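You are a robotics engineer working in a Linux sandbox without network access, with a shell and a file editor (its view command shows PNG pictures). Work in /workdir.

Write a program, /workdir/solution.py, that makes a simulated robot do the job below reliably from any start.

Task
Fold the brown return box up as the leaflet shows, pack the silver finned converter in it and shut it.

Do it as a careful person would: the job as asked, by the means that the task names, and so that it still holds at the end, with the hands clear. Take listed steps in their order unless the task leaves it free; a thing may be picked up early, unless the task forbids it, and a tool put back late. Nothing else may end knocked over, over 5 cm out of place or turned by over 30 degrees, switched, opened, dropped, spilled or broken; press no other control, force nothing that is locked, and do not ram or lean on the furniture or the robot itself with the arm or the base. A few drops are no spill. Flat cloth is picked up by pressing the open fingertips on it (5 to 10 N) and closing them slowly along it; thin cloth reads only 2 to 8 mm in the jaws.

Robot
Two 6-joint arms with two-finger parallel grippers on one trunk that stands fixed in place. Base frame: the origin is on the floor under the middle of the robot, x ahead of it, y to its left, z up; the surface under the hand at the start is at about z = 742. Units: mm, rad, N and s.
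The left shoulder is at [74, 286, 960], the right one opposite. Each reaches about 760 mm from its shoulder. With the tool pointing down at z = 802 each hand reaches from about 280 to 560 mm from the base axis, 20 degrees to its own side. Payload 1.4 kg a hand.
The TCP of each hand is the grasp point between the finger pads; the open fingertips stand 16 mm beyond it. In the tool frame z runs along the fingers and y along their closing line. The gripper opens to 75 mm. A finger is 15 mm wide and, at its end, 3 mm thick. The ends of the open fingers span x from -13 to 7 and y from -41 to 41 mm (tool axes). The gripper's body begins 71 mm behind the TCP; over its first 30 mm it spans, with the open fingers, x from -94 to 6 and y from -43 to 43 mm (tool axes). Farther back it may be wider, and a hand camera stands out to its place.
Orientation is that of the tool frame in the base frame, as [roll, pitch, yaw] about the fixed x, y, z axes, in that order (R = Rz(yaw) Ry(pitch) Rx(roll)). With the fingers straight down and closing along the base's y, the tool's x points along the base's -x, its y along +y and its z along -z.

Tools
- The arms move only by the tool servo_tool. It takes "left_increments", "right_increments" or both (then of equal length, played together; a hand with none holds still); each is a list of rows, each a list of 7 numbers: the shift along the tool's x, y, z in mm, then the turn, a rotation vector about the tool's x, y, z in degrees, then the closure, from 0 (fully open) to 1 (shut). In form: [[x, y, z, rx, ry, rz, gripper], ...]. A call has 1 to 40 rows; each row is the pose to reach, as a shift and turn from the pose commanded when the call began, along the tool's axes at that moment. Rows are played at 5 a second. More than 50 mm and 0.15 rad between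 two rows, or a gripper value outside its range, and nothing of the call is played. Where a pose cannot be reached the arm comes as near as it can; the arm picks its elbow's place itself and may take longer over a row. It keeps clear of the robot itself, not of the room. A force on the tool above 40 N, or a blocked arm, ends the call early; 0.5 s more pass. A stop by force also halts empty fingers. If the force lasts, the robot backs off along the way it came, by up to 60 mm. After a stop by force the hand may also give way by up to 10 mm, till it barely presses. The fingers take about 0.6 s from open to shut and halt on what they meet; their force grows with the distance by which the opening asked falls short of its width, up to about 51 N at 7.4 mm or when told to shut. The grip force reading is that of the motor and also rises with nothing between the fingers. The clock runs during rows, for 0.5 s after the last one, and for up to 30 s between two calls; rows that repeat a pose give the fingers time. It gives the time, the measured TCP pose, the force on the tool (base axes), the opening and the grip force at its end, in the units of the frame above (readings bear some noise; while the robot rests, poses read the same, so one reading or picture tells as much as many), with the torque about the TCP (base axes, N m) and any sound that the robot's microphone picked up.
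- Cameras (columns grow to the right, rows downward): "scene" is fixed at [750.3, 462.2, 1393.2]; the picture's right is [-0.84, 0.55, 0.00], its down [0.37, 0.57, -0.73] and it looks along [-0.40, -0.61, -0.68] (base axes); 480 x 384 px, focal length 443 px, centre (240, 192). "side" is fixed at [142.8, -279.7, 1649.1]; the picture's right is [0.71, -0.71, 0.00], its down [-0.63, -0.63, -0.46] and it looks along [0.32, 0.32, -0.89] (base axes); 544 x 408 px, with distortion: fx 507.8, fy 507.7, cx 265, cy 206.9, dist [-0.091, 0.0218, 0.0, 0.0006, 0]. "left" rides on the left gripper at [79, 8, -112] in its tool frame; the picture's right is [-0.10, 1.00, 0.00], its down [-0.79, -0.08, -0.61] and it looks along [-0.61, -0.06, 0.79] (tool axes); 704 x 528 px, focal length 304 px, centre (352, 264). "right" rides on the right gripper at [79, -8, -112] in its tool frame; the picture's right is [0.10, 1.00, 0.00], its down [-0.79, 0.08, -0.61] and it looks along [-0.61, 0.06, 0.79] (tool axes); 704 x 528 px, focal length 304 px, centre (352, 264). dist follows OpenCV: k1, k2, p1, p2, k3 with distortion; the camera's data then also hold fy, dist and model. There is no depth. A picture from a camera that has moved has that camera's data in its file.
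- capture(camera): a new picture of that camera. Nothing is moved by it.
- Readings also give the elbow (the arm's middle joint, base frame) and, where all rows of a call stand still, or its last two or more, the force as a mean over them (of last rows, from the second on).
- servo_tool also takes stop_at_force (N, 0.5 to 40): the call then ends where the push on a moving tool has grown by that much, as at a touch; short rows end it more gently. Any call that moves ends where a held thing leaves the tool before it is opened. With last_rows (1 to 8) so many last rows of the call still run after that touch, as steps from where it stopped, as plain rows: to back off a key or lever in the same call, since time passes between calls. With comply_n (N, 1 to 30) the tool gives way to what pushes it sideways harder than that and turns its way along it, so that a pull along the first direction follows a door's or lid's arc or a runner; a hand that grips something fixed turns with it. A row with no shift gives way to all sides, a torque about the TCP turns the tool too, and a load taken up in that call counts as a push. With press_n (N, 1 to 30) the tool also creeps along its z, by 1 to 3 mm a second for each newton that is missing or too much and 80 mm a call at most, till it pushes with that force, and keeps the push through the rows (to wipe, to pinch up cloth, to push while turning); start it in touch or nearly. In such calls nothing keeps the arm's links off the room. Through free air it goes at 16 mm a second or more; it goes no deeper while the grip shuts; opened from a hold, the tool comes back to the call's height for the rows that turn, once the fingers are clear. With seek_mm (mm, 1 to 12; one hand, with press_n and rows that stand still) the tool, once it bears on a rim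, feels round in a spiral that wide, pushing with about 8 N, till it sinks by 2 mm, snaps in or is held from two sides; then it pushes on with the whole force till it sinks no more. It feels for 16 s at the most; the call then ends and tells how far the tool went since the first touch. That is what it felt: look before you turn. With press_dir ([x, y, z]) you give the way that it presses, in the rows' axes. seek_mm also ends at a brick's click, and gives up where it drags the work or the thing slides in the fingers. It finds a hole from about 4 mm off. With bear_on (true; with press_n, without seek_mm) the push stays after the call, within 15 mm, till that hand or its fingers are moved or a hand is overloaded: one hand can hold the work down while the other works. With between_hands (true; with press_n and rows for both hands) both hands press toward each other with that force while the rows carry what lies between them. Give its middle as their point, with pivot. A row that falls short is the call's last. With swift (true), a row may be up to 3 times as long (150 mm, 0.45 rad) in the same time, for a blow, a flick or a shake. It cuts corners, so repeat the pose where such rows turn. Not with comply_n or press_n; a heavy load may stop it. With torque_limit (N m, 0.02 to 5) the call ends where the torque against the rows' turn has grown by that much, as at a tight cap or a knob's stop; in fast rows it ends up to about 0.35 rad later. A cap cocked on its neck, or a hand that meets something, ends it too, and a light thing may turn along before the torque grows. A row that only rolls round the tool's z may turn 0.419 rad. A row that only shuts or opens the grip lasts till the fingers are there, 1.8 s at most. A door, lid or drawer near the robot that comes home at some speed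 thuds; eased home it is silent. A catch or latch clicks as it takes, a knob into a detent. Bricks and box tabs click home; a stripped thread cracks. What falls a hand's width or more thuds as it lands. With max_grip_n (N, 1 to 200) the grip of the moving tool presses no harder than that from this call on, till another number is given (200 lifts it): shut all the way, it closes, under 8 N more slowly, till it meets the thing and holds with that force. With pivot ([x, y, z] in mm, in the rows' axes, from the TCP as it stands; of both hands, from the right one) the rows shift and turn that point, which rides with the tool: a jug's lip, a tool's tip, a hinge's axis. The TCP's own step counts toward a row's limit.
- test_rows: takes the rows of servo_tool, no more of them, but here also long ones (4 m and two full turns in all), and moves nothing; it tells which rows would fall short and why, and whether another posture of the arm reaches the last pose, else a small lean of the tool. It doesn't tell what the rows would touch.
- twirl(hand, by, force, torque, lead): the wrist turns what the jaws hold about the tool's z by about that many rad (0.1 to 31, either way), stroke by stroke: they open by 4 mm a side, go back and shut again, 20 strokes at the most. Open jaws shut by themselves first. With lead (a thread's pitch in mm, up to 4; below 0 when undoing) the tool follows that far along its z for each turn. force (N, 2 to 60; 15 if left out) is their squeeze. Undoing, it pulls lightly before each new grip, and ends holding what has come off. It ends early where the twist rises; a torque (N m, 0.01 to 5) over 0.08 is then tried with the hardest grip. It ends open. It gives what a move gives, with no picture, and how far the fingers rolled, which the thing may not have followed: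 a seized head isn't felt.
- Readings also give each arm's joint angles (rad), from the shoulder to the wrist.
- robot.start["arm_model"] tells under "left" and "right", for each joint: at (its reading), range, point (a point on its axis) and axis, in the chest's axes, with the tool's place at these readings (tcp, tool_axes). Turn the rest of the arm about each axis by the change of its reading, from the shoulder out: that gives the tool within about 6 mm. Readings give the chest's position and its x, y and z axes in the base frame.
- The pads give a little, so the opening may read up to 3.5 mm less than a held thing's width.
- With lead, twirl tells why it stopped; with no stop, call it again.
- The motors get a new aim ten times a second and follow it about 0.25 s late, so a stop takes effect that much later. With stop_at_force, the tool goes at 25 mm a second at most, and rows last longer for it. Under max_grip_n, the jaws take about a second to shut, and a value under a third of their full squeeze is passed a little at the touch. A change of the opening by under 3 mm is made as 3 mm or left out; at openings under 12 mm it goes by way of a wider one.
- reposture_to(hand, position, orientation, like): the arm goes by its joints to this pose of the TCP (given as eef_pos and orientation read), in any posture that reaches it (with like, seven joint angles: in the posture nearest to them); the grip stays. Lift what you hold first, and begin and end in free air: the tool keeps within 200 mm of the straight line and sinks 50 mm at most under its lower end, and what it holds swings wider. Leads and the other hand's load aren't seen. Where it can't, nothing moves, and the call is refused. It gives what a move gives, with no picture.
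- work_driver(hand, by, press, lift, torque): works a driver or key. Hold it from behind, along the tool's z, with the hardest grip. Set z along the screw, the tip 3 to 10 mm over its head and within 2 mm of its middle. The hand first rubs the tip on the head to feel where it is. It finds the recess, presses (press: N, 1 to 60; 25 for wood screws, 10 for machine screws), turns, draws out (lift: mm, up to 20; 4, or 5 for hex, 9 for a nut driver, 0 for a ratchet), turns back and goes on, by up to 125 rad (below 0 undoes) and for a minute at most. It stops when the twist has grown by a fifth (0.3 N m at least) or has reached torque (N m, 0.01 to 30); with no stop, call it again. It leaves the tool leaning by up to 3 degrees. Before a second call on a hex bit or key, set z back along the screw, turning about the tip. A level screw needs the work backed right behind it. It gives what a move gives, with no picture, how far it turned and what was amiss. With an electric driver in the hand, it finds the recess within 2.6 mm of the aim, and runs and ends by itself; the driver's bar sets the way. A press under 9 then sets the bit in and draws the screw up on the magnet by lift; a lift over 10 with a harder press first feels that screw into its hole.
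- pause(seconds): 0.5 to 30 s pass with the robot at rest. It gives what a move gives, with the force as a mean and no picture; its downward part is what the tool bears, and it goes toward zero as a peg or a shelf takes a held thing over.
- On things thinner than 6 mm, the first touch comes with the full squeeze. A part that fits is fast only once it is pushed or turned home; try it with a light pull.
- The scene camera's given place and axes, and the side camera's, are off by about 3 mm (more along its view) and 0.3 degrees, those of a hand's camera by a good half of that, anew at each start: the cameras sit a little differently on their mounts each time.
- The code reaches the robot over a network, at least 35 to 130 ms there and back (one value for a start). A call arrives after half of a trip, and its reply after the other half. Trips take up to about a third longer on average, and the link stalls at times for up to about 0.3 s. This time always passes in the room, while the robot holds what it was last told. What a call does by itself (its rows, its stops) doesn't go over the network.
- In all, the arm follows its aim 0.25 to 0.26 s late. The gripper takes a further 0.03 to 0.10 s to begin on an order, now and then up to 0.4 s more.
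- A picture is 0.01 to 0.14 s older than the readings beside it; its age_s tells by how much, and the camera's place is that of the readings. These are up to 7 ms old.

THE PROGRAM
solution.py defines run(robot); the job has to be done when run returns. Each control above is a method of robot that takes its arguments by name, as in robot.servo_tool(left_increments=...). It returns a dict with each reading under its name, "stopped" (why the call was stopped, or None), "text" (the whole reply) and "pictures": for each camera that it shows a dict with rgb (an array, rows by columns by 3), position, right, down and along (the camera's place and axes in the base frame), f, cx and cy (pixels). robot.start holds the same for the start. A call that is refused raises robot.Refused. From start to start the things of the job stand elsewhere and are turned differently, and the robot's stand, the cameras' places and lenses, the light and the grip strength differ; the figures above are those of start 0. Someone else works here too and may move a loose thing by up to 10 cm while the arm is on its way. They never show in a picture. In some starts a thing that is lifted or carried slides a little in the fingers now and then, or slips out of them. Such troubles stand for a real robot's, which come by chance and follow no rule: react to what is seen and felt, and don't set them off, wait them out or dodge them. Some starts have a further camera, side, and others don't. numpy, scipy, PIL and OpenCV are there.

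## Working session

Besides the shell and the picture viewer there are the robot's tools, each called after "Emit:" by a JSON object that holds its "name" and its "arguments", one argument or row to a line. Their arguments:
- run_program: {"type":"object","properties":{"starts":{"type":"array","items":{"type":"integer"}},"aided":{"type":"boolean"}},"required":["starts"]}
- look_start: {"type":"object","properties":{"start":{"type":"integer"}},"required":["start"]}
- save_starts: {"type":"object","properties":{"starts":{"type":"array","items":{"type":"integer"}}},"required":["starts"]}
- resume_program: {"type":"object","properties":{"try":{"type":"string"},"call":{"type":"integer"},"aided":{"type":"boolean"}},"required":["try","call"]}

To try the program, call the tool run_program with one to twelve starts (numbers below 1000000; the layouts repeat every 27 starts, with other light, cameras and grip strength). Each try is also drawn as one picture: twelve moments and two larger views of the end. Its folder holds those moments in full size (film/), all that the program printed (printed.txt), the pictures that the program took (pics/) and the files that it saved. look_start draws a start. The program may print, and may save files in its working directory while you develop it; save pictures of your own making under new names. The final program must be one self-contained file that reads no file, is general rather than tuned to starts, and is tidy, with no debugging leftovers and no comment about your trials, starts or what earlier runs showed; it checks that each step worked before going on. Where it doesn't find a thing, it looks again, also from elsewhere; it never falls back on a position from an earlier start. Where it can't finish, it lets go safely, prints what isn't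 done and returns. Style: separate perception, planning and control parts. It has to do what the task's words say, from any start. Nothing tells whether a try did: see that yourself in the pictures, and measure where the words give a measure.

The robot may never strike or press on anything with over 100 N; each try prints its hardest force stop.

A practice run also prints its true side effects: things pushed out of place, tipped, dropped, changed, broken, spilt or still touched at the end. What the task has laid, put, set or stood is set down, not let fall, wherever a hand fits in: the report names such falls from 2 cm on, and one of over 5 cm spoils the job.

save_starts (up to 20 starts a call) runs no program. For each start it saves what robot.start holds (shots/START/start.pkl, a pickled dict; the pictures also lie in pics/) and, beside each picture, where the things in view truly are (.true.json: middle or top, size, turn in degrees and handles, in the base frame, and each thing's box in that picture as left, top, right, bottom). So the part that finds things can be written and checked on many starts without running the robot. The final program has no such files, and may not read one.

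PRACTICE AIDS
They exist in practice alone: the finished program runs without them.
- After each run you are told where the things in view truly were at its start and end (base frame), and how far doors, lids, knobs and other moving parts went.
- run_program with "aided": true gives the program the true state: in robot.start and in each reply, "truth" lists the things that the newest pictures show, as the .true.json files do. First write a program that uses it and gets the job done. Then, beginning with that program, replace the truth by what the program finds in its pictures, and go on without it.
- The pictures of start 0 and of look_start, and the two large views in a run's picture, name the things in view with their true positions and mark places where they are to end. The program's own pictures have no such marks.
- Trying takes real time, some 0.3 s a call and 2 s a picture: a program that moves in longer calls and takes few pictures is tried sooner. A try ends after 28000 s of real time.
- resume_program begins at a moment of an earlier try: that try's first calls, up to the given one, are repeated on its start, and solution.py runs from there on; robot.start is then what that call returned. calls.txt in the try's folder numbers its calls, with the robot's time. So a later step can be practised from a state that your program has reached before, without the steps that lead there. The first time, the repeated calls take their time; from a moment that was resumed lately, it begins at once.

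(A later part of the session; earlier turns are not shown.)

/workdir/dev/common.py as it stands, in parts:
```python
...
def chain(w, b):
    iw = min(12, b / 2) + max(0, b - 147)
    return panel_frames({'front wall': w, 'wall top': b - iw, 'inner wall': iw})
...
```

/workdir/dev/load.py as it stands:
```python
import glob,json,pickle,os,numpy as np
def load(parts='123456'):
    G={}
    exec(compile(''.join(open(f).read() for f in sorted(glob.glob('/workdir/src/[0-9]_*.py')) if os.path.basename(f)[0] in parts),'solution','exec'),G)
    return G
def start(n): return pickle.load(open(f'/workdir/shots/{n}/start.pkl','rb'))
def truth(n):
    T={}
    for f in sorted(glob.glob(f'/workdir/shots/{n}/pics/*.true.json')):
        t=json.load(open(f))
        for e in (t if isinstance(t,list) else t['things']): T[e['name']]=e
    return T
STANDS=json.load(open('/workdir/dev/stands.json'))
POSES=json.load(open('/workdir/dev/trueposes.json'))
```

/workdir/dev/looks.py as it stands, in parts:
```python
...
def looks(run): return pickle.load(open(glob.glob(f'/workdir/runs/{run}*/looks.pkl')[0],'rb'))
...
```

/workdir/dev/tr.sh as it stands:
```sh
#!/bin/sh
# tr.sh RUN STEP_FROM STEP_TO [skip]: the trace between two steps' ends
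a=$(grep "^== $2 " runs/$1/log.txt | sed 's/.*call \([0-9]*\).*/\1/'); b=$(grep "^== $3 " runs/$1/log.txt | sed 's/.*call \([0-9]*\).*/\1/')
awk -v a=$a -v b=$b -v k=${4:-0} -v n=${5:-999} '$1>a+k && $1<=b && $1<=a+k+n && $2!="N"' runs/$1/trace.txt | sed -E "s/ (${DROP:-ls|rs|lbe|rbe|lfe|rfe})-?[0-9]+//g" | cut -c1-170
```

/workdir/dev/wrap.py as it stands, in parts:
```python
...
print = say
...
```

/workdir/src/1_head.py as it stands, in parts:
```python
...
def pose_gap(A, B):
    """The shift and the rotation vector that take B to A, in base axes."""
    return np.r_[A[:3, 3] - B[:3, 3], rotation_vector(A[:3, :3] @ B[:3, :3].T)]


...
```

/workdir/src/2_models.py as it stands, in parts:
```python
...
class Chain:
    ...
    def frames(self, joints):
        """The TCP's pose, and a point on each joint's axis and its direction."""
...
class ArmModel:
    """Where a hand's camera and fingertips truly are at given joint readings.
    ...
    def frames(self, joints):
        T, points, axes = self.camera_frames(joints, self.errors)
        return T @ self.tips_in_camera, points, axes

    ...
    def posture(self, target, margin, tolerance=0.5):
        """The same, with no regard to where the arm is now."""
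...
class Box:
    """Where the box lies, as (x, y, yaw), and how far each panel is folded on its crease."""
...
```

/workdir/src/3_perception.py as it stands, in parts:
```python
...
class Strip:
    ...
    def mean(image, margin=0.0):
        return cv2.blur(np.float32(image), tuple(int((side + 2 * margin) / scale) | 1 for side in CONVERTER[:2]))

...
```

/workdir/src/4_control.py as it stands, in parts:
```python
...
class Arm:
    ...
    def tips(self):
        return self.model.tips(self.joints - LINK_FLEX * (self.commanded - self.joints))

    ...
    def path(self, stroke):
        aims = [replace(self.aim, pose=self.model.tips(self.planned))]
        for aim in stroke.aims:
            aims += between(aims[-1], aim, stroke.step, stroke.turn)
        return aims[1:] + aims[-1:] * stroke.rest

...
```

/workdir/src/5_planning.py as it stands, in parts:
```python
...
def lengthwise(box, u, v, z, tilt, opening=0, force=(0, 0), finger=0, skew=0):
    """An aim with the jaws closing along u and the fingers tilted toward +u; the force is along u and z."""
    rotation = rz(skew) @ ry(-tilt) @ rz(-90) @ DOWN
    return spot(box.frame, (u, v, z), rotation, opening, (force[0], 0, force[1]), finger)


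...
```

View /workdir/runs/073_start85/film.png

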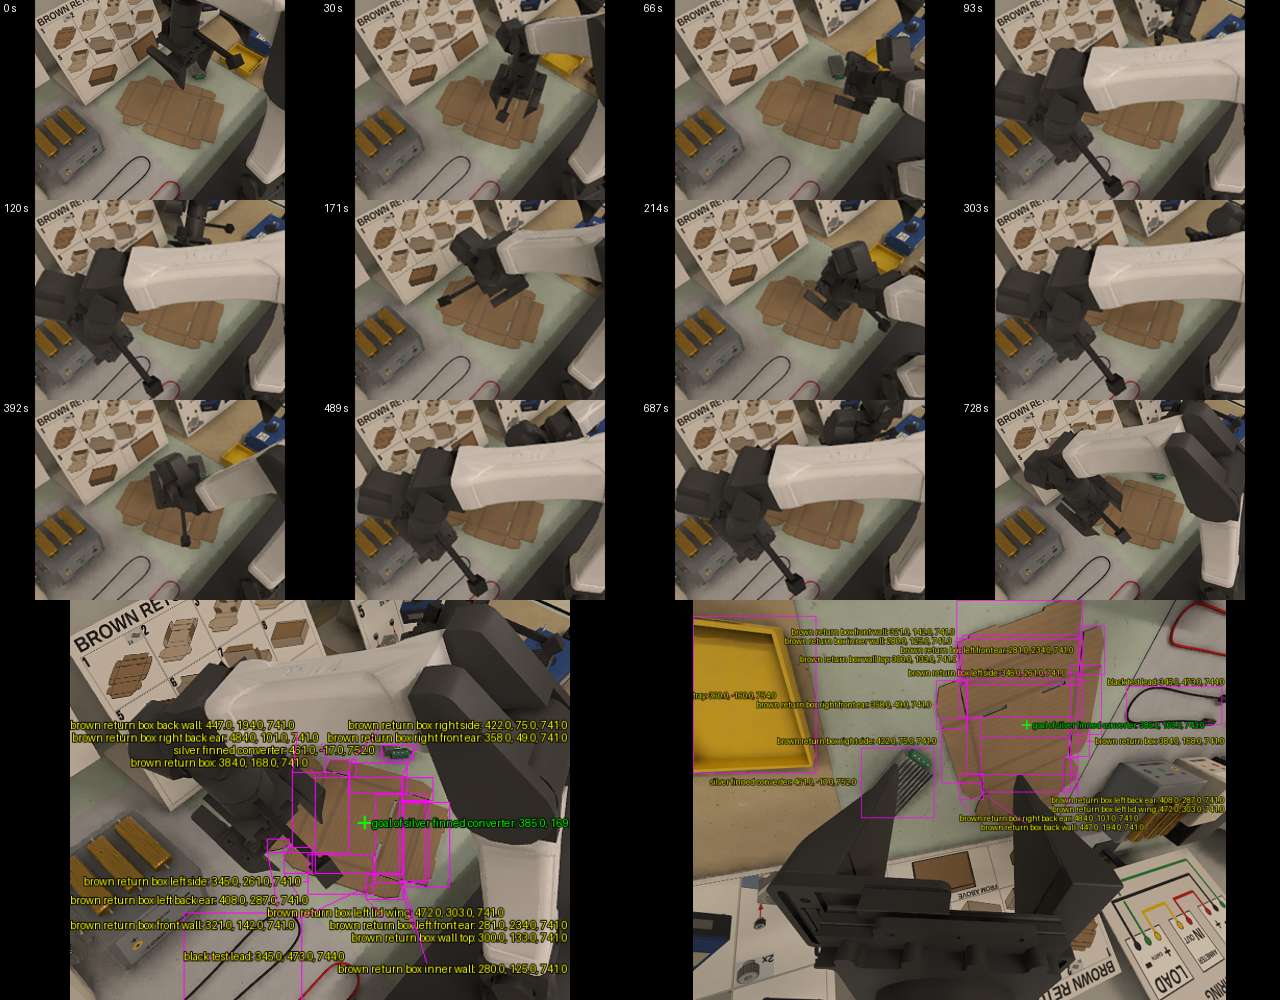

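View /workdir/runs/073_start95/film.png

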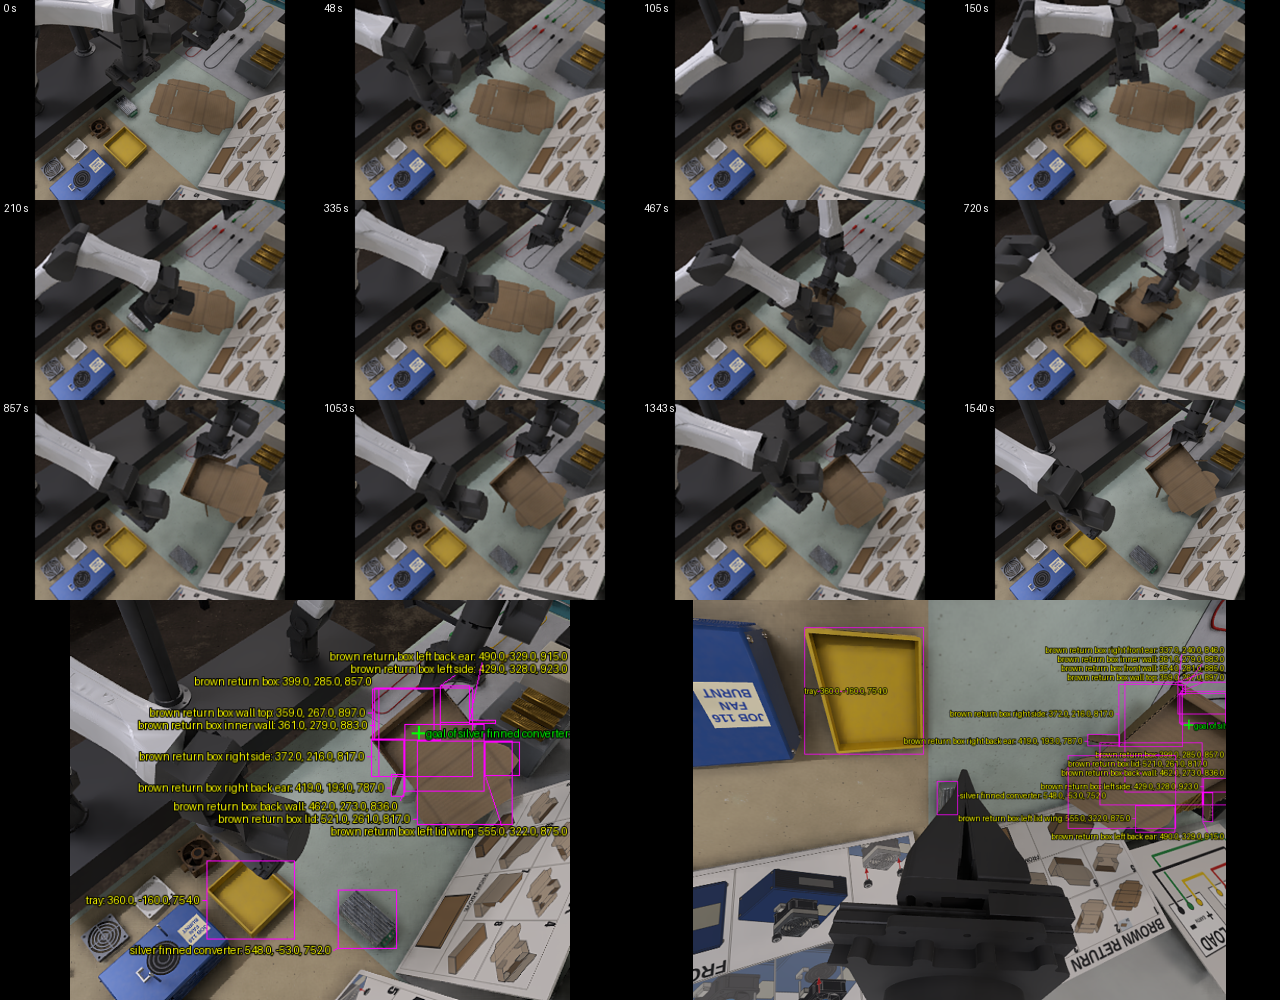

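```bash
cd /workdir; cat src/3_perception.py | sed -n 1,235p; ls runs/073_start95/film; grep -h "leant" runs/07[03]*/log.txt | cut -c1-150
```

```text
# ----------------------------------------------------------------------------------- perception

GRIPPER_BODY = np.s_[455:520, 260:440]
CONVERTER = np.array([88.0, 50.0, 24.0])
FIN_PITCH = 6.9
CONVERTER_SCORE = 1.8
CLOSE_FIT, FAIR_FIT, POOR_FIT = 0.025, 0.04, 0.08
FAINT_EDGE, EDGE_DOUBT, EDGE_WEIGHT = 0.025, 0.3, 9
SURPRISE_WEIGHT = 0.03


def blur(image, sigma):
    return cv2.GaussianBlur(np.float32(image), (0, 0), sigma)


def sample(image, pixels, order=1):
    return map_coordinates(image, [pixels[..., 1], pixels[..., 0]], order=order)


def shares(pixels, lengths, sigma=3.0):
    """The length of edge that each pixel stands for, so that edges which fall together count once."""
    i, j = cKDTree(pixels).query_pairs(3 * sigma, output_type="ndarray").T
    overlap = np.exp(-0.5 * ((pixels[i] - pixels[j]) ** 2).sum(1) / sigma ** 2)
    crowd = lengths + np.bincount(np.r_[i, j], np.r_[overlap * lengths[j], overlap * lengths[i]], len(pixels))
    return lengths / np.maximum(crowd / (sigma * np.sqrt(2 * np.pi)), 1)


class View:
    """A hand camera's picture, sorted by colour. The grey body of the gripper sets the white balance."""

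    def __init__(self, picture, hand, joints, camera):
        self.hand, self.joints, self.camera = hand, joints, camera
        self.focal, self.centre = picture["f"], np.array([picture["cx"], picture["cy"]]) - 0.5
        rgb = np.float32(picture["rgb"]) + 1
        grey = rgb[GRIPPER_BODY].mean((0, 1))
        self.rgb = np.float16(rgb * (grey.mean() / grey))
        self.height, self.width = rgb.shape[:2]
        red, green, blue = np.log(blur(self.rgb, 1.2)).transpose(2, 0, 1)
        warmth, greenness, light = red - blue, green - (red + blue) / 2, np.exp(green)
        mat = (np.abs(warmth) < 0.15) & (greenness > 0.04) & (light > 1.5 * grey.mean())
        light /= np.percentile(light[mat], 70) if mat.sum() > 2000 else 3.8 * grey.mean()
        neutral = (np.abs(warmth) < 0.2) & (greenness < 0.04)
        dark = (warmth < 0.25) & (light < 0.42) & ~mat
        _, blobs = cv2.connectedComponents(cv2.morphologyEx(np.uint8(dark), cv2.MORPH_OPEN, np.ones((3, 3))))
        own = (blobs == np.bincount(blobs[GRIPPER_BODY].ravel()).argmax()) & dark
        self.seen = cv2.dilate(np.uint8(own), np.ones((7, 7))) == 0
        self.mat = mat & self.seen
        self.grey = neutral & self.seen
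        brown = (warmth > np.interp(light, (0.18, 0.28), (0.56, 0.39))) & (warmth < 0.9)
        self.card = brown & (np.abs(greenness - 0.05) < 0.08) & (light > 0.08)
        self.clear_of_hands = cv2.dilate(np.uint8(dark & (cv2.dilate(np.uint8(self.card), np.ones((3, 3))) == 0)), np.ones((7, 7))) == 0
        self.bare = self.mat | (self.seen & (warmth < 0.2) & (light > 0.55))
        self.evidence = np.int8(self.card) - np.int8(self.bare)

    def pixels(self, points):
        """Where points given in the camera's frame show."""
        return points[..., :2] / np.maximum(points[..., 2:], 1.0) * self.focal + self.centre

    def project(self, points):
        return self.pixels(apply(inv(self.camera), points))

    def silhouette(self, box):
        mask = np.zeros((self.height, self.width), np.uint8)
        to_camera = inv(self.camera)
        for name, frame in box.panels.items():
            corners = apply(to_camera @ frame, np.vstack([at_height(OUTLINES[name], z) for z in (0, CARD)]))
            if corners[:, 2].min() > 20:
                cv2.fillConvexPoly(mask, cv2.convexHull(np.int32(np.round(self.pixels(corners) * 16))), 1, shift=4)
        return cv2.erode(mask, np.ones((3, 3)))

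    @cached_property
    def edges(self):
        """How clearly an edge runs through each pixel: as a vector at twice its normal's angle, and whether that can be told."""
        light = np.log(blur(np.float32(self.rgb).mean(-1), 0.9) + 8)
        slope = (cv2.Sobel(light, cv2.CV_32F, 1, 0) + 1j * cv2.Sobel(light, cv2.CV_32F, 0, 1)) / 8
        doubled = slope ** 2 / (np.abs(slope) ** 2 + FAINT_EDGE ** 2)
        return blur(np.dstack([doubled.real, doubled.imag, np.ones_like(light)]) * self.clear_of_hands[..., None], 0.8)

    def agreement(self, box):
        """The pixels of card, less those of bare ground, that the box would cover, and the edges found where it has its own."""
        mask = self.silhouette(box)
        points, directions = box.edges_seen_from(self.camera[:3, 3])
        pixels = self.project(points)
        along = (self.project(points + EDGE_SPACING * directions) - pixels) @ (1, 1j)
        cos, sin, known = cv2.remap(self.edges, np.float32(pixels[None]), None, cv2.INTER_LINEAR)[0].T
        found = -((cos - 1j * sin) * along ** 2).real / (np.abs(along) ** 2 + 1e-6) - EDGE_DOUBT * known
        return cv2.mean(self.evidence, mask)[0] * cv2.countNonZero(mask) + EDGE_WEIGHT * found @ shares(pixels, np.abs(along))

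    def top_view(self, image, centre, half, scale, z, yaw=0):
        """The image laid onto the level z round a centre; columns run along the yaw, `scale` mm apart."""
        plane = inv(self.camera) @ pose(rz(yaw), (*centre[:2], z))
        lens = np.array([[self.focal, 0, self.centre[0]], [0, self.focal, self.centre[1]], [0, 0, 1]])
        H = lens @ plane[:3, [0, 1, 3]] @ [[scale, 0, -half], [0, scale, -half], [0, 0, 1]]
        size = int(2 * half / scale) + 1
        laid = cv2.warpPerspective(np.float32(image), H, (size, size), flags=cv2.INTER_LINEAR | cv2.WARP_INVERSE_MAP)
        steps = np.arange(size)
        return laid * (H[2, 0] * steps + H[2, 1] * steps[:, None] + H[2, 2] > 20)


def search_box(views, box, distance, angle):
    """The best place for the box, folded as it is, within that distance and angle of where it was."""
    frames = box.at((0, 0, 0)).panels
    points = np.vstack([apply(frames[name], spread[::2]) for name, spread in PANEL_POINTS.items()])
    offsets = at_height(box.place[:2] + np.mgrid[-distance:distance + 1:10, -distance:distance + 1:10].reshape(2, -1).T, 0)
    images = [np.pad(blur(view.evidence, 2), 1) for view in views]
    candidates = []
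    for yaw in box.place[2] + np.arange(-angle, angle + 1, 6):
        scores = 0
        for view, image in zip(views, images):
            local = np.float32(apply(inv(view.camera), points @ rz(yaw).T)) + np.float32(offsets @ view.camera[:3, :3])[:, None]
            pixels = np.clip(view.pixels(local) + 1.5, 0, (view.width + 1, view.height + 1)).astype(int)
            scores = scores + image[pixels[..., 1], pixels[..., 0]].sum(1)
        candidates.append((scores.max(), (*offsets[scores.argmax(), :2], wrap(yaw))))
    fits = [fit_box(views, box.at(place), steps=(6, 3)) for _, place in sorted(candidates)[-4:]]
    return min(fits, key=lambda fit: misfit(views, fit))


def fit_box(views, box, names=(), steps=(6, 3, 1.5, 0.7, 0.3)):
    """Refine the box's place and the angles of the named panels. Two creases in a row are also tried together."""
    expected = box.angles
    pairs = [pair for row in (FRONT, BACK) for pair in combinations(row, 2) if set(pair) <= set(names)]

    def score(candidate):
        surprise = sum(np.log1p(abs(candidate.angles[name] - expected[name]) / 25) * CARRIED_AREA[name] for name in names)
        return sum(view.agreement(candidate) for view in views) - SURPRISE_WEIGHT * surprise

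    def moved(box, change, way):
        return box.at(box.place + change * way)

    def refolded(box, change, ways):
        return box.folded({name: np.clip(box.angles[name] + change * way, *FOLD_RANGES[name]) for name, way in ways.items()})

    slides = [partial(moved, way=way) for way in np.diag([1, 1, 0.5])]
    folds = [partial(refolded, ways=ways) for ways in [{name: 1.5} for name in names] + [{a: 1.5, b: -1.5} for a, b in pairs]]

    def climb(box, steps, moves):
        best = score(box)
        for step in steps:
            before = None
            while box is not before:
                before = box
                for change, move in product((step, -step), moves):
                    candidate = move(box, change)
                    value = score(candidate)
                    if value > best:
                        box, best = candidate, value
        return box

    def scan(box, group, step):
        grid = product(*(np.arange(*FOLD_RANGES[name], step) for name in group))
        return max([box] + [box.folded(dict(zip(group, angles))) for angles in grid], key=score)

    box = climb(box, steps[:3], slides)
    for _ in range(2 if names else 0):
        for name in names:
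            box = scan(box, [name], 4.0)
        box = climb(box, steps[1:3], slides + folds)
        for pair in pairs:
            if misfit(views, box) > CLOSE_FIT:
                box = max(box, climb(scan(box, pair, 7.0), steps[1:3], slides + folds), key=score)
    return climb(box, steps[3:], slides + folds)


def find_box(views, box, names):
    """The box as the views show it, or None. Unless it fits where it was, it is sought all round, and other panels may have moved."""
    found = fit_box(views, box, names)
    if misfit(views, found) > FAIR_FIT:
        found = min(found, fit_box(views, search_box(views, box, 130, 60), names), key=partial(misfit, views))
    if misfit(views, found) > FAIR_FIT:
        others = fit_box(views, found, [name for name in FOLD_RANGES if name in (*names, "lid") or abs(box.angles[name]) > 10])
        found = others if misfit(views, others) < 0.7 * misfit(views, found) else found
    return found if misfit(views, found) <= POOR_FIT else None


def misfit(views, box):
    """Bare ground within the box's outline and card just outside it, as a share of the card within."""
    wrong = right = 0
    for view in views:
        mask = view.silhouette(box)
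        rim, around = cv2.dilate(mask, np.ones((5, 5))), cv2.dilate(mask, np.ones((27, 27)))
        wrong += view.bare[mask > 0].sum() + view.card[around > rim].sum()
        right += view.card[mask > 0].sum()
    return (wrong + 100) / (right + 1)


def blank_in_camera(view, box):
    """The flat blank's full pose in the camera's frame from its edges, with the information matrix, or None."""
    rgb = blur(view.rgb, 0.7)
    red, green, blue = np.median(rgb[view.card & (view.silhouette(box) > 0)], axis=0)
    off_card = rgb[..., 1] + rgb[..., 2] - (green + blue) / red * rgb[..., 0]
    card, mat = np.float32(view.card), np.float32(view.mat)
    guess, x = inv(view.camera) @ box.frame, np.zeros(6)
    for reach in (20, 12, 6, 3, 3):
        T = twist(x) @ guess
        cut_face_shows = ((inv(T)[:3, 3] - at_height(EDGE_POINTS, 0)) * EDGE_NORMALS).sum(1) > 0
        points = np.c_[EDGE_POINTS, np.where(cut_face_shows, 0, CARD)]
        pixels = view.pixels(apply(T, points))
        along = view.pixels(apply(T, points + np.cross((0, 0, 1), EDGE_NORMALS))) - pixels
        along /= norm(along, axis=1)[:, None] + 1e-9
        across = np.c_[-along[:, 1], along[:, 0]]
        offsets = np.arange(-reach - 8, reach + 8.1, 0.5)
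        lines = pixels[:, None] + offsets[:, None] * across[:, None]
        profile = sum(sample(off_card, lines + a * along[:, None]) for a in (-1.2, 0, 1.2)) / 3
        on_card, on_mat, c = sample(card, lines), sample(mat, lines), np.arange(16, len(offsets) - 16)
        border = (np.maximum(on_card[:, c - 7], on_card[:, c - 15]) > 0.5) & (np.maximum(on_mat[:, c + 5], on_mat[:, c + 8]) > 0.5)
        strength = (profile[:, c + 3] - profile[:, c - 3]) * border * np.exp(-0.5 * (offsets[c] / reach) ** 2)
        found = (strength.max(1) > 0.07 * red) & (np.abs(pixels - view.centre) < view.centre - 8).all(1)
        if found.sum() < 70:
            return None
        window = c[strength.argmax(1)][:, None] + np.arange(-4, 5)
        slope = np.maximum(np.take_along_axis(profile, window + 1, 1) - np.take_along_axis(profile, window - 1, 1), 0) ** 2 + 1e-6
        edges = pixels + ((slope * offsets[window]).sum(1) / slope.sum(1) + 0.15)[:, None] * across

        def residuals(x):
            return ((view.pixels(apply(twist(x) @ guess, points)) - edges) * across).sum(1)[found]

        x, information = gauss_newton(residuals, x, np.r_[[25] * 3, [0.1] * 3], max(reach / 4, 0.7))
    return (twist(x) @ guess, information) if np.median(np.abs(residuals(x))) < 0.4 else None


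def calibrate(models, sightings, place):
    """Fit both arms' errors to sightings (view, blank's pose in the camera, information) of the blank at rest.

    Gives the errors, the blank's place and how far each sighting is off, in units of its own uncertainty."""
    n = len(ArmModel.SPREAD)
    own = {"left": np.arange(n), "right": np.arange(n, 2 * n)}
    sigma = np.r_[ArmModel.SPREAD, ArmModel.SPREAD, 30, 30, 10]
    floor = np.diag(np.r_[[0.35] * 3, [0.06 * DEG] * 3] ** 2)
    x = np.zeros(len(sigma))

    def gap(x, view, seen):
        camera = models[view.hand].camera(view.joints, x[own[view.hand]])
        return pose_gap(inv(camera) @ on_table(place + x[-3:]) @ inv(seen), np.eye(4))

    for turn in range(6):
00_0s.png
01_48s.png
02_105s.png
03_150s.png
04_210s.png
05_335s.png
06_467s.png
07_720s.png
08_857s.png
09_1053s.png
10_1343s.png
11_1540s.png
   call 388 the left forearm leant on something, up to 5 N
   call 538 the left forearm leant on something, up to 13 N
   call 539 the left forearm leant on something, up to 7 N
   call 578 the left forearm leant on something, up to 11 N
   call 597 the left forearm leant on something, up to 27 N
```

```bash
cd /workdir; python3 - <<'E'
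import pickle,cv2,numpy as np
L=pickle.load(open('runs/073_start95/looks.pkl','rb'))
lost=[l for l in L if l['kind']=='lost'][0]
ims=[cv2.imdecode(np.frombuffer(v['picture']['rgb'],np.uint8),1)[...,::-1] for v in lost['views']]
print([v['hand'] for v in lost['views']])
l=[im for im,v in zip(ims,lost['views']) if v['hand']=='left'][0]
a=cv2.resize(l[120:360,220:500],None,fx=3,fy=3,interpolation=cv2.INTER_CUBIC)
a=np.uint8(255*(a/255.)**0.6)
cv2.imwrite('v/hang.png',a)
E
grep -l "leant" runs/07[03]*/log.txt; grep -B2 -A2 leant runs/070*/log.txt runs/073_start8*/log.txt runs/073_start9[45]/log.txt | cut -c1-200
```

```text
['left', 'right', 'left', 'right', 'left', 'right']
runs/070_start62/log.txt
runs/070_start80/log.txt
runs/073_start91/log.txt
runs/070_start62/log.txt-  look 41 (call 379) [373.1, 63.4, 91.2] misfit 0.02 err [-4.2, -5.6, -0.6] wt 81/95 iw 98/84 bw 1/-0 lid -1/0 
runs/070_start62/log.txt-  look 42 (call 384) [374.6, 62.2, 91.2] misfit 0.01 err [-3.0, -6.0, -0.6] wt 81/95 iw 98/86 bw 0/0 lid -1/0 
runs/070_start62/log.txt:   call 388 the left forearm leant on something, up to 5 N
runs/070_start62/log.txt-  look 43 (call 394) [372.8, 57.7, 91.0] misfit 0.02 err [-4.8, -6.5, -0.7] wt 81/94 iw 98/86 bw 46/42 lid -1/3 
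runs/070_start62/log.txt-== 18 raise the back wall: ok, attempts 1, call 394, t 849
--
runs/070_start80/log.txt-  look 62 (call 533) [373.9, 121.3, 81.5] misfit 0.02 err [-8.3, -4.1, -0.3] rbe 83/94 wt 81/90 iw 98/88 bw 19/20 lid 1/-1 
runs/070_start80/log.txt-  look 63 (call 536) [374.2, 121.6, 81.5] misfit 0.02 err [-8.0, -3.8, -0.3] rbe 83/94 wt 81/91 iw 98/88 bw 19/20 lid 1/-1 
runs/070_start80/log.txt:   call 538 the left forearm leant on something, up to 13 N
runs/070_start80/log.txt:   call 539 the left forearm leant on something, up to 7 N
runs/070_start80/log.txt-  look 64 (call 564) [370.6, 112.3, 78.5] misfit 0.01 err [-7.1, -3.0, -0.4] wt 81/91 iw 98/88 bw 86/86 lid 90/90 
runs/070_start80/log.txt-== 25 shut the lid: ok, attempts 1, call 564, t 1238
```

View /workdir/v/hang.png

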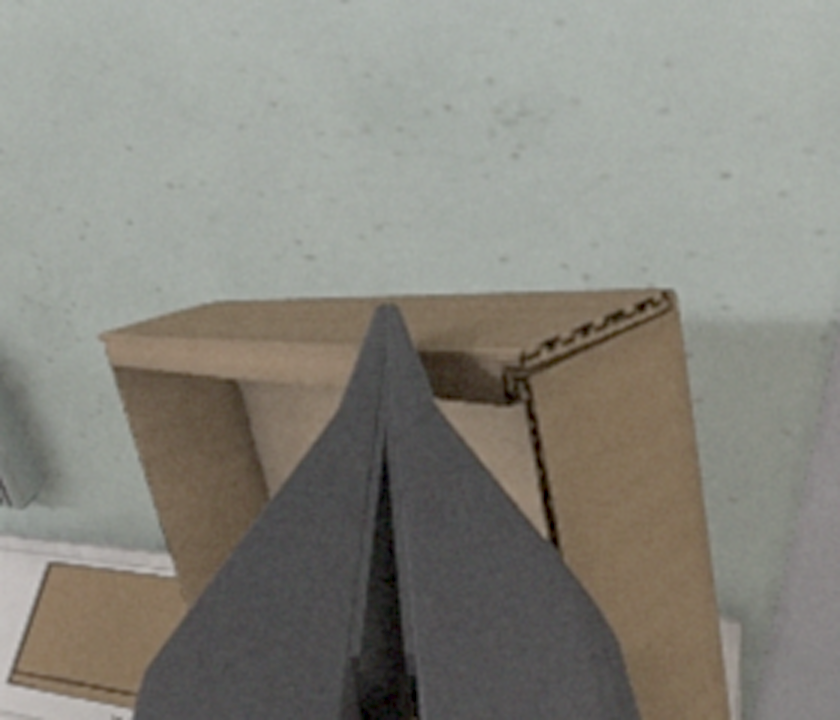

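```bash
cd /workdir; for s in 83 86 88 91 94; do echo == $s; dev/tr.sh 073_start$s 11 12 16 | grep -E "aim \(-(46 12 (18|6|8|14)|5[0-9] 58 (41|60))\)" | sed 's/F\[.*| / /' | cut -c1-120; grep -h heard runs/073_start$s/log.txt; done
cat > /tmp/g.py <<'E'
import sys; sys.path.insert(0,'/workdir/dev')
from load import *
G=load(); globals().update(G)
m=ArmModel(start(10),'left')
for name,place,aims in (('91',(372,66,81),[(185,20,25),(155,18,25),(215,12,25),(215,12,15),(215,12,5)]),('80',(374,121,81.5),[(185,20,25),(155,18,25)]),('62',(374.6,62,91),[(232,18,18),(184,15,18)]),('ok',(375,40,82),[(185,20,25)])):
    box=Box(np.array(place,float))
    for u,z,skew in aims:
        a=lengthwise(box,u,10,z,-56,skew=skew); q=m.posture(a.pose,0.02,45)
        if q is None: print(name,u,z,skew,'none'); continue
        _,P,_=m.chain.frames(q); print(name,u,z,skew,np.round(np.degrees(q)).astype(int),[np.round(p).astype(int).tolist() for p in P], np.round(pose_gap(a.pose,m.tips(q))[:3]))
print(np.degrees(m.chain.low).round(),np.degrees(m.chain.high).round())
E
python3 /tmp/g.py
```

```text
== 83
307 l aim (-53 58 41) is (-52 61 42) open 0.0  [380.6, 58.0, 90.2] fw90 wt79 iw101
308 r aim (-46 12 6) is (-48 16 6) open 8.9  [380.6, 58.0, 90.2] fw90 wt85 iw96
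309 r aim (-46 12 6) is (-47 16 5) open 8.9  [380.6, 58.0, 90.2] fw90 wt86 iw95
310 r aim (-46 12 8) is (-48 17 5) open 13.9  [380.6, 58.0, 90.2] fw90 wt88 iw91
311 r aim (-46 12 14) is (-47 15 10) open 13.9  [380.6, 58.0, 90.2] fw90 wt88 iw91
312 l aim (-53 58 60) is (-50 60 55) open 0.0  [374.8, 59.4, 90.4] fw89 wt88 iw91
   call 308 heard: click, click
== 86
298 l aim (-53 58 41) is (-53 60 42) open 0.0  [387.0, 55.8, 85.4] fw90 wt78 iw102
299 r aim (-46 12 6) is (-46 11 5) open 9.2  [387.0, 55.6, 85.4] fw90 wt81 iw100
300 r aim (-46 12 6) is (-47 11 5) open 9.2  [387.0, 55.6, 85.4] fw90 wt81 iw100
301 r aim (-46 12 8) is (-46 12 9) open 14.2  [387.0, 55.4, 85.4] fw90 wt82 iw97
302 r aim (-46 12 14) is (-47 13 10) open 14.2  [387.0, 55.2, 85.4] fw90 wt82 iw97
303 l aim (-53 58 60) is (-54 57 60) open 0.0  [387.0, 55.4, 85.4] fw89 wt82 iw96
   call 299 heard: click, click
== 88
334 r aim (-46 12 18) is (-47 17 23) open 8.6  [391.6, 64.0, 88.0] fw90 wt69 iw111
341 l aim (-53 58 41) is (-52 62 43) open 0.0  [391.6, 64.0, 88.0] fw90 wt69 iw111
342 r aim (-46 12 6) is (-47 15 23) open 8.8  [391.6, 63.8, 88.2] fw91 wt72 iw108
343 r aim (-46 12 6) is (-46 15 23) open 8.8  [391.6, 63.8, 88.2] fw90 wt72 iw108
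344 r aim (-46 12 8) is (-44 12 20) open 13.8  [391.6, 63.8, 88.2] fw90 wt87 iw92
345 r aim (-46 12 14) is (-45 13 15) open 13.8  [391.6, 63.8, 88.2] fw90 wt87 iw92
346 l aim (-53 58 60) is (-51 59 57) open 0.0  [388.0, 64.0, 88.7] fw89 wt88 iw91
   call 344 heard: click, click
== 91
332 l aim (-53 58 41) is (-49 61 40) open 0.0  [391.2, 74.2, 92.4] fw90 wt80 iw100
333 r aim (-46 12 6) is (-46 12 3) open 9.0  [391.2, 74.2, 92.4] fw90 wt87 iw94
334 r aim (-46 12 6) is (-47 12 4) open 9.0  [391.2, 74.2, 92.4] fw90 wt87 iw94
335 r aim (-46 12 8) is (-47 13 5) open 13.9  [391.2, 74.2, 92.4] fw90 wt87 iw92
336 r aim (-46 12 14) is (-47 13 10) open 13.9  [391.2, 74.2, 92.4] fw90 wt87 iw92
337 l aim (-53 58 60) is (-51 59 52) open 0.0  [387.0, 75.0, 93.5] fw89 wt87 iw92
   call 332 heard: click, click
== 94
309 l aim (-53 58 41) is (-52 58 43) open 0.0  [392.0, 68.0, 91.3] fw90 wt70 iw110
310 r aim (-46 12 6) is (-47 16 17) open 8.7  [392.2, 68.0, 91.3] fw90 wt84 iw97
311 r aim (-46 12 6) is (-47 16 17) open 8.7  [392.2, 68.0, 91.3] fw90 wt84 iw97
312 r aim (-46 12 8) is (-45 13 19) open 14.1  [392.2, 68.0, 91.3] fw90 wt85 iw94
313 r aim (-46 12 14) is (-45 13 17) open 14.1  [392.2, 68.0, 91.3] fw90 wt85 iw94
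314 l aim (-53 58 60) is (-54 58 59) open 0.0  [392.2, 68.0, 91.3] fw89 wt85 iw94
   call 310 heard: click, click
91 185 20 25 [-18  46 113  24  34  -4] [[60, 300, 919], [79, 306, 960], [259, 365, 1144], [395, 409, 936], [429, 420, 860], [400, 380, 842]] [ 0.  0. -0.]
91 155 18 25 [-13  44 119  13  34   5] [[60, 300, 919], [79, 305, 960], [257, 347, 1151], [382, 377, 934], [425, 387, 863], [395, 350, 840]] [ 0.  0. -0.]
91 215 12 25 [-22  50 106  32  34 -11] [[60, 300, 919], [78, 308, 960], [267, 384, 1129], [407, 442, 927], [433, 452, 848], [404, 409, 834]] [-0. -0. -0.]
91 215 12 15 [-20  56  94  50  37 -25] [[60, 300, 919], [79, 307, 960], [285, 383, 1106], [448, 444, 923], [459, 448, 840], [427, 406, 834]] [-0. -0. -0.]
91 215 12 5 [-18  63  82  65  40 -36] [[60, 300, 919], [79, 306, 960], [302, 379, 1082], [485, 439, 919], [483, 438, 835], [448, 398, 834]] [-0. -0. -0.]
80 185 20 25 [-26  51 103  40  35 -17] [[60, 300, 919], [78, 309, 960], [261, 399, 1127], [407, 471, 934], [425, 480, 852], [399, 435, 842]] [-0. -0. -0.]
80 155 18 25 [-22  48 110  30  34 -10] [[60, 300, 919], [78, 308, 960], [259, 381, 1138], [396, 437, 933], [422, 448, 854], [395, 405, 840]] [-0.  0. -0.]
62 232 18 18 [-27  46 115  31  35 -15] [[60, 300, 919], [78, 309, 960], [246, 396, 1145], [367, 458, 932], [387, 469, 852], [362, 423, 840]] [ 0. -0. -0.]
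62 184 15 18 [-19  42 125  14  34  -1] [[60, 300, 919], [79, 307, 960], [246, 365, 1156], [354, 403, 931], [391, 416, 857], [363, 375, 837]] [0. 0. 0.]
ok 185 20 25 [-14  44 119  13  34   5] [[60, 300, 919], [79, 305, 960], [256, 349, 1151], [383, 381, 936], [427, 392, 865], [397, 354, 842]] [ 0.  0. -0.]
[-148.  -88.   19.  -88.    2. -118.] [173. 118. 175.  88. 178. 118.]
```

View /workdir/runs/073_start91/film.png

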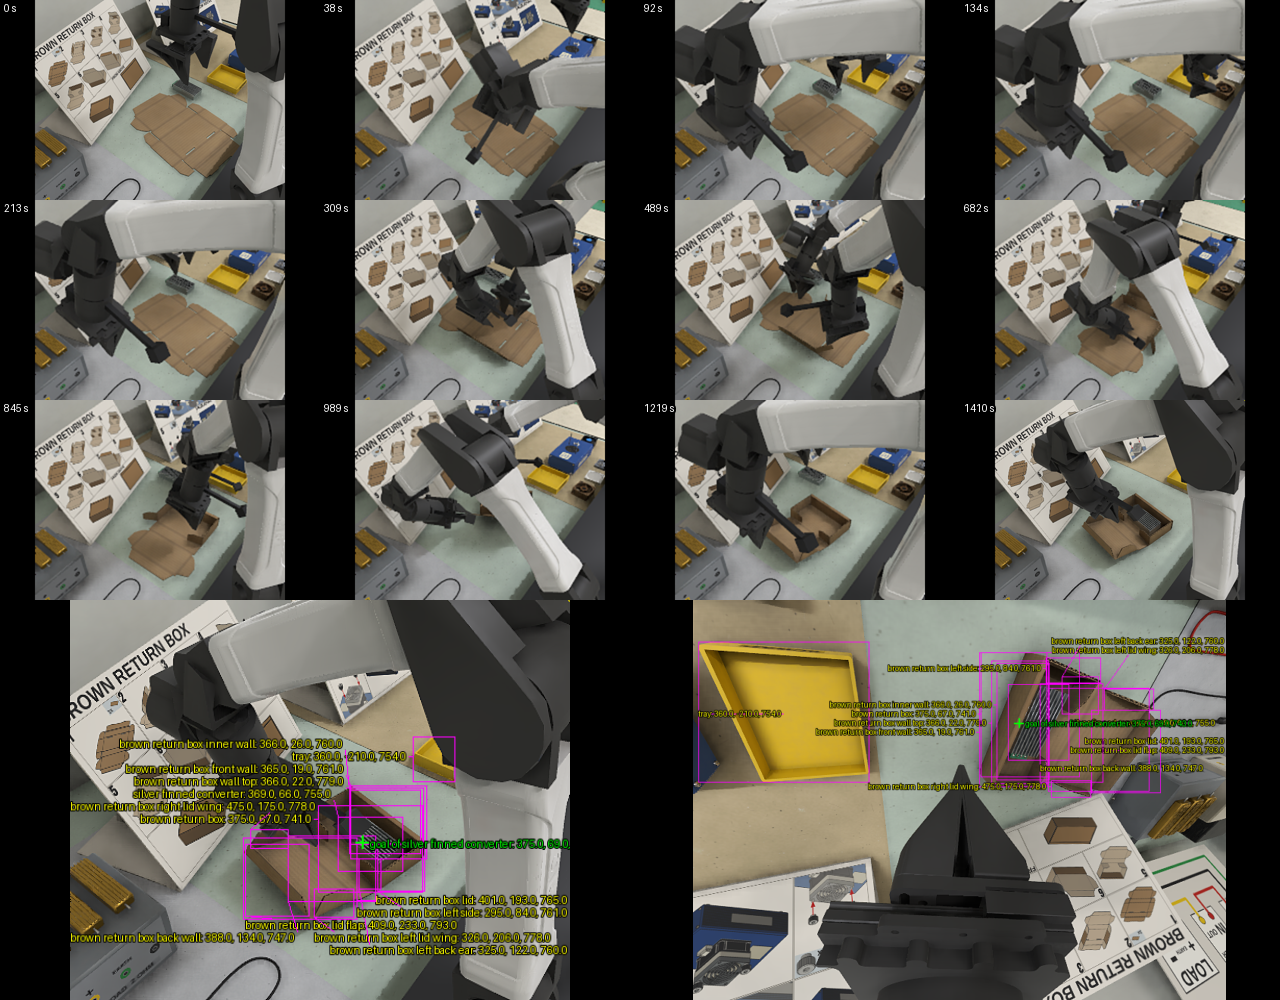

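```bash
cd /workdir; awk '$1>=385 && $1<=391' runs/070_start62/trace.txt | cut -c1-150; awk '$1>=537 && $1<=540' runs/070_start80/trace.txt | cut -c1-150; awk '($1>=576 && $1<=579)||($1>=595 && $1<=598)' runs/073_start91/trace.txt | cut -c1-150; ls runs/073_start91/film runs/073_start91/pics | head -30; python3 - <<'E'
import cv2,glob,numpy as np
f=sorted(glob.glob('/workdir/runs/073_start91/film/*'))
a=[cv2.imread(f[i]) for i in (0,9)]
cv2.imwrite('/workdir/v/a.png',cv2.resize(np.hstack(a),None,fx=1.5,fy=1.5,interpolation=cv2.INTER_CUBIC))
E
```

```text
385 r aim (-47 1 15) is (-47 2 13) open 8.8 F[2.1 2.3 -0.3] o[1.5 -0.4 0.4] | [375.4, 68.4, 91.8] ls91 rs91 lfe90 rfe90 lbe94 rbe94 fw89 wt95 iw86
386 l aim (235 0 90) is (234 0 91) open 0.0 F[0.1 -1.3 0.3] o[2.3 1.0 -0.1] | [375.4, 68.4, 91.8] ls91 rs91 lfe90 rfe90 lbe94 rbe94 fw89 wt95 iw86
387 l aim (232 0 18) is (234 1 20) open 0.0 F[1.6 0.8 -0.2] o[2.5 2.4 0.6] | [375.4, 68.4, 91.8] ls91 rs91 lfe90 rfe90 lbe94 rbe94 fw89 wt95 iw86
388 l aim (171 0 46) is (173 -2 46) open 0.0 F[1.9 0.8 -2.6] o[2.2 2.5 0.0] | [376.0, 67.2, 92.2] ls91 rs91 lfe90 rfe90 lbe94 rbe94 fw90 wt95 iw86 lid
389 r aim (-44 1 14) is (-49 1 12) open 8.8 F[-3.2 -3.9 6.7] o[1.8 2.3 -1.7] | [377.6, 65.0, 92.0] ls91 rs91 lfe90 rfe90 lbe94 rbe94 fw90 wt95 iw86 li
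390 l aim (69 0 115) is (66 0 123) open 0.0 F[2.5 2.3 1.8] o[-2.3 -3.1 7.6] | [377.6, 64.0, 92.0] ls91 rs91 lfe90 rfe90 rbe94 fw90 wt94 iw86 bw71 lid1
391 l aim (29 0 115) is (25 0 123) open 0.0 F[-1.1 1.6 2.2] o[-2.7 -4.2 7.3] | [377.6, 64.0, 92.0] ls91 rs91 lfe90 rfe90 rbe94 fw90 wt94 iw86 bw91 lid
537 l aim (195 10 85) is (194 12 86) open 0.0 F[-2.7 -3.7 2.4] o[0.6 0.5 16.5] | [382.2, 125.4, 81.8] ls90 rs89 lfe90 rfe90 lbe93 rbe94 fw90 wt91 iw88
538 l aim (155 10 18) is (171 -4 22) open 0.0 F[0.4 2.7 0.9] o[0.2 0.7 16.5] | [382.2, 125.4, 81.8] ls90 rs89 lfe90 rfe90 rbe94 fw90 wt91 iw88 bw20 lw
539 l aim (52 10 98) is (52 11 97) open 0.0 F[1.4 0.9 -0.9] o[-0.3 0.0 16.5] | [382.2, 125.4, 81.8] ls90 rs89 lfe90 rfe90 lbe93 fw90 wt91 iw88 bw86 li
540 l aim (12 10 82) is (13 9 84) open 0.0 F[-0.2 1.8 2.3] o[-0.5 0.3 17.4] | [382.2, 125.4, 81.8] ls90 rs89 lfe90 rfe90 lbe93 fw90 wt91 iw88 bw91 lid
577 l aim (195 10 85) is (194 12 84) open 0.0 F[-1.5 -1.3 0.4] o[-0.4 1.0 19.3] | [376.4, 70.0, 80.1] ls90 rs90 lfe90 rfe90 lbe95 rbe96 fw89 wt95 iw84
578 l aim (167 -1 24) is (167 -1 24) open 0.0 F[-0.5 -0.1 1.3] o[0.3 0.6 0.1] | [376.4, 70.0, 80.1] ls90 rs90 lfe90 rfe90 rbe96 fw89 wt95 iw84 bw14 li
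579 l aim (167 -1 24) is (168 -1 24) open 0.0 F[-1.6 -1.3 1.2] o[0.2 -0.8 0.8] | [376.4, 70.0, 80.1] ls90 rs90 lfe90 rfe90 rbe96 fw89 wt95 iw84 bw14 l
596 l aim (195 10 85) is (194 10 86) open 0.0 F[-1.2 -0.6 1.2] o[-0.7 -1.5 21.0] | [375.2, 68.2, 79.0] ls90 rs90 lfe90 rfe90 lbe95 rbe96 fw90 wt95 iw8
597 l aim (184 8 43) is (184 8 43) open 0.0 F[-3.4 -1.7 2.1] o[-0.1 -1.1 -0.4] | [375.1, 68.3, 79.1] ls90 rs90 lfe90 rfe90 lbe95 rbe96 fw89 wt95 iw84 
598 l aim (184 8 43) is (185 8 43) open 0.0 F[0.0 0.2 -0.5] o[-0.3 -0.9 1.9] | [375.1, 68.3, 79.1] ls90 rs90 lfe90 rfe90 lbe95 rbe96 fw89 wt95 iw84 li
runs/073_start91/film:
00_0s.png
01_38s.png
02_92s.png
03_134s.png
04_213s.png
05_309s.png
06_489s.png
07_682s.png
08_845s.png
09_989s.png
10_1219s.png
11_1410s.png

runs/073_start91/pics:
000_left.json
000_left.png
000_right.json
000_right.png
000_scene.json
000_scene.png
000_side.json
000_side.png
004_left.json
004_left.png
005_right.json
005_right.png
009_left.json
009_left.png
010_right.json
```

View /workdir/v/a.png

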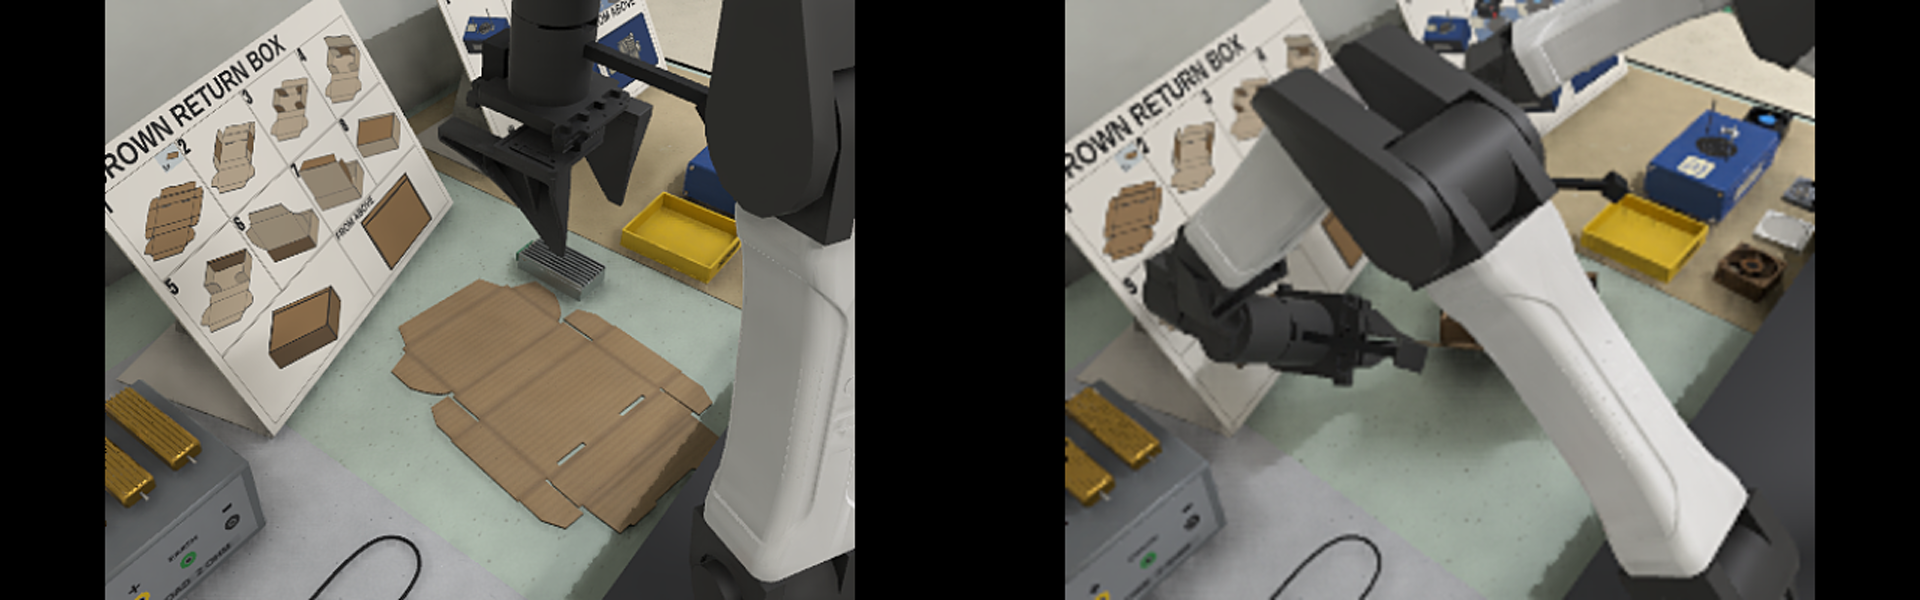

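```bash
cd /workdir; python3 - <<'E'
import pickle,json,cv2,numpy as np,glob
S=json.load(open('dev/stands.json'))
out=[]
for n in (10,8,26,14,4,13,19,20):
    st=pickle.load(open(f'shots/{n}/start.pkl','rb')); e,y=S[str(n)]
    for cam in ('scene','side'):
        p=st['pictures'].get(cam)
        if p is None: continue
        R=np.array([p['right'],p['down'],p['along']]); 
        def pr(P):
            L=(np.array(P,float)-p['position'])@R.T; return L[:,:2]/L[:,2:]*p['f']+[p['cx'],p['cy']]
        C=np.array([(e+X,y+Y,740+z) for z in (0,78) for X,Y in ((305,525),(420,525),(420,660),(305,660))]); q=pr(C)
        h,w=p['rgb'].shape[:2]
        if not((q>0).all() and (q<[w,h]).all()): continue
        im=cv2.resize(np.uint8(p['rgb'])[...,::-1],None,fx=4,fy=4,interpolation=cv2.INTER_CUBIC); q=np.int32(q*4)
        for a,b in [(i,(i+1)%4) for i in range(4)]+[(4+i,4+(i+1)%4) for i in range(4)]+[(i,i+4) for i in range(4)]: cv2.line(im,tuple(q[a]),tuple(q[b]),(0,0,255),1)
        c=q.mean(0).astype(int); im=cv2.copyMakeBorder(im,300,300,300,300,0); out.append(im[c[1]+50:c[1]+550,c[0]+50:c[0]+550]); print(n,cam)
cv2.imwrite('v/a.png',np.hstack(out[:3]))
E
```

```text
10 scene
8 scene
8 side
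26 scene
26 side
14 scene
14 side
4 side
13 scene
13 side
19 scene
19 side
20 scene
```

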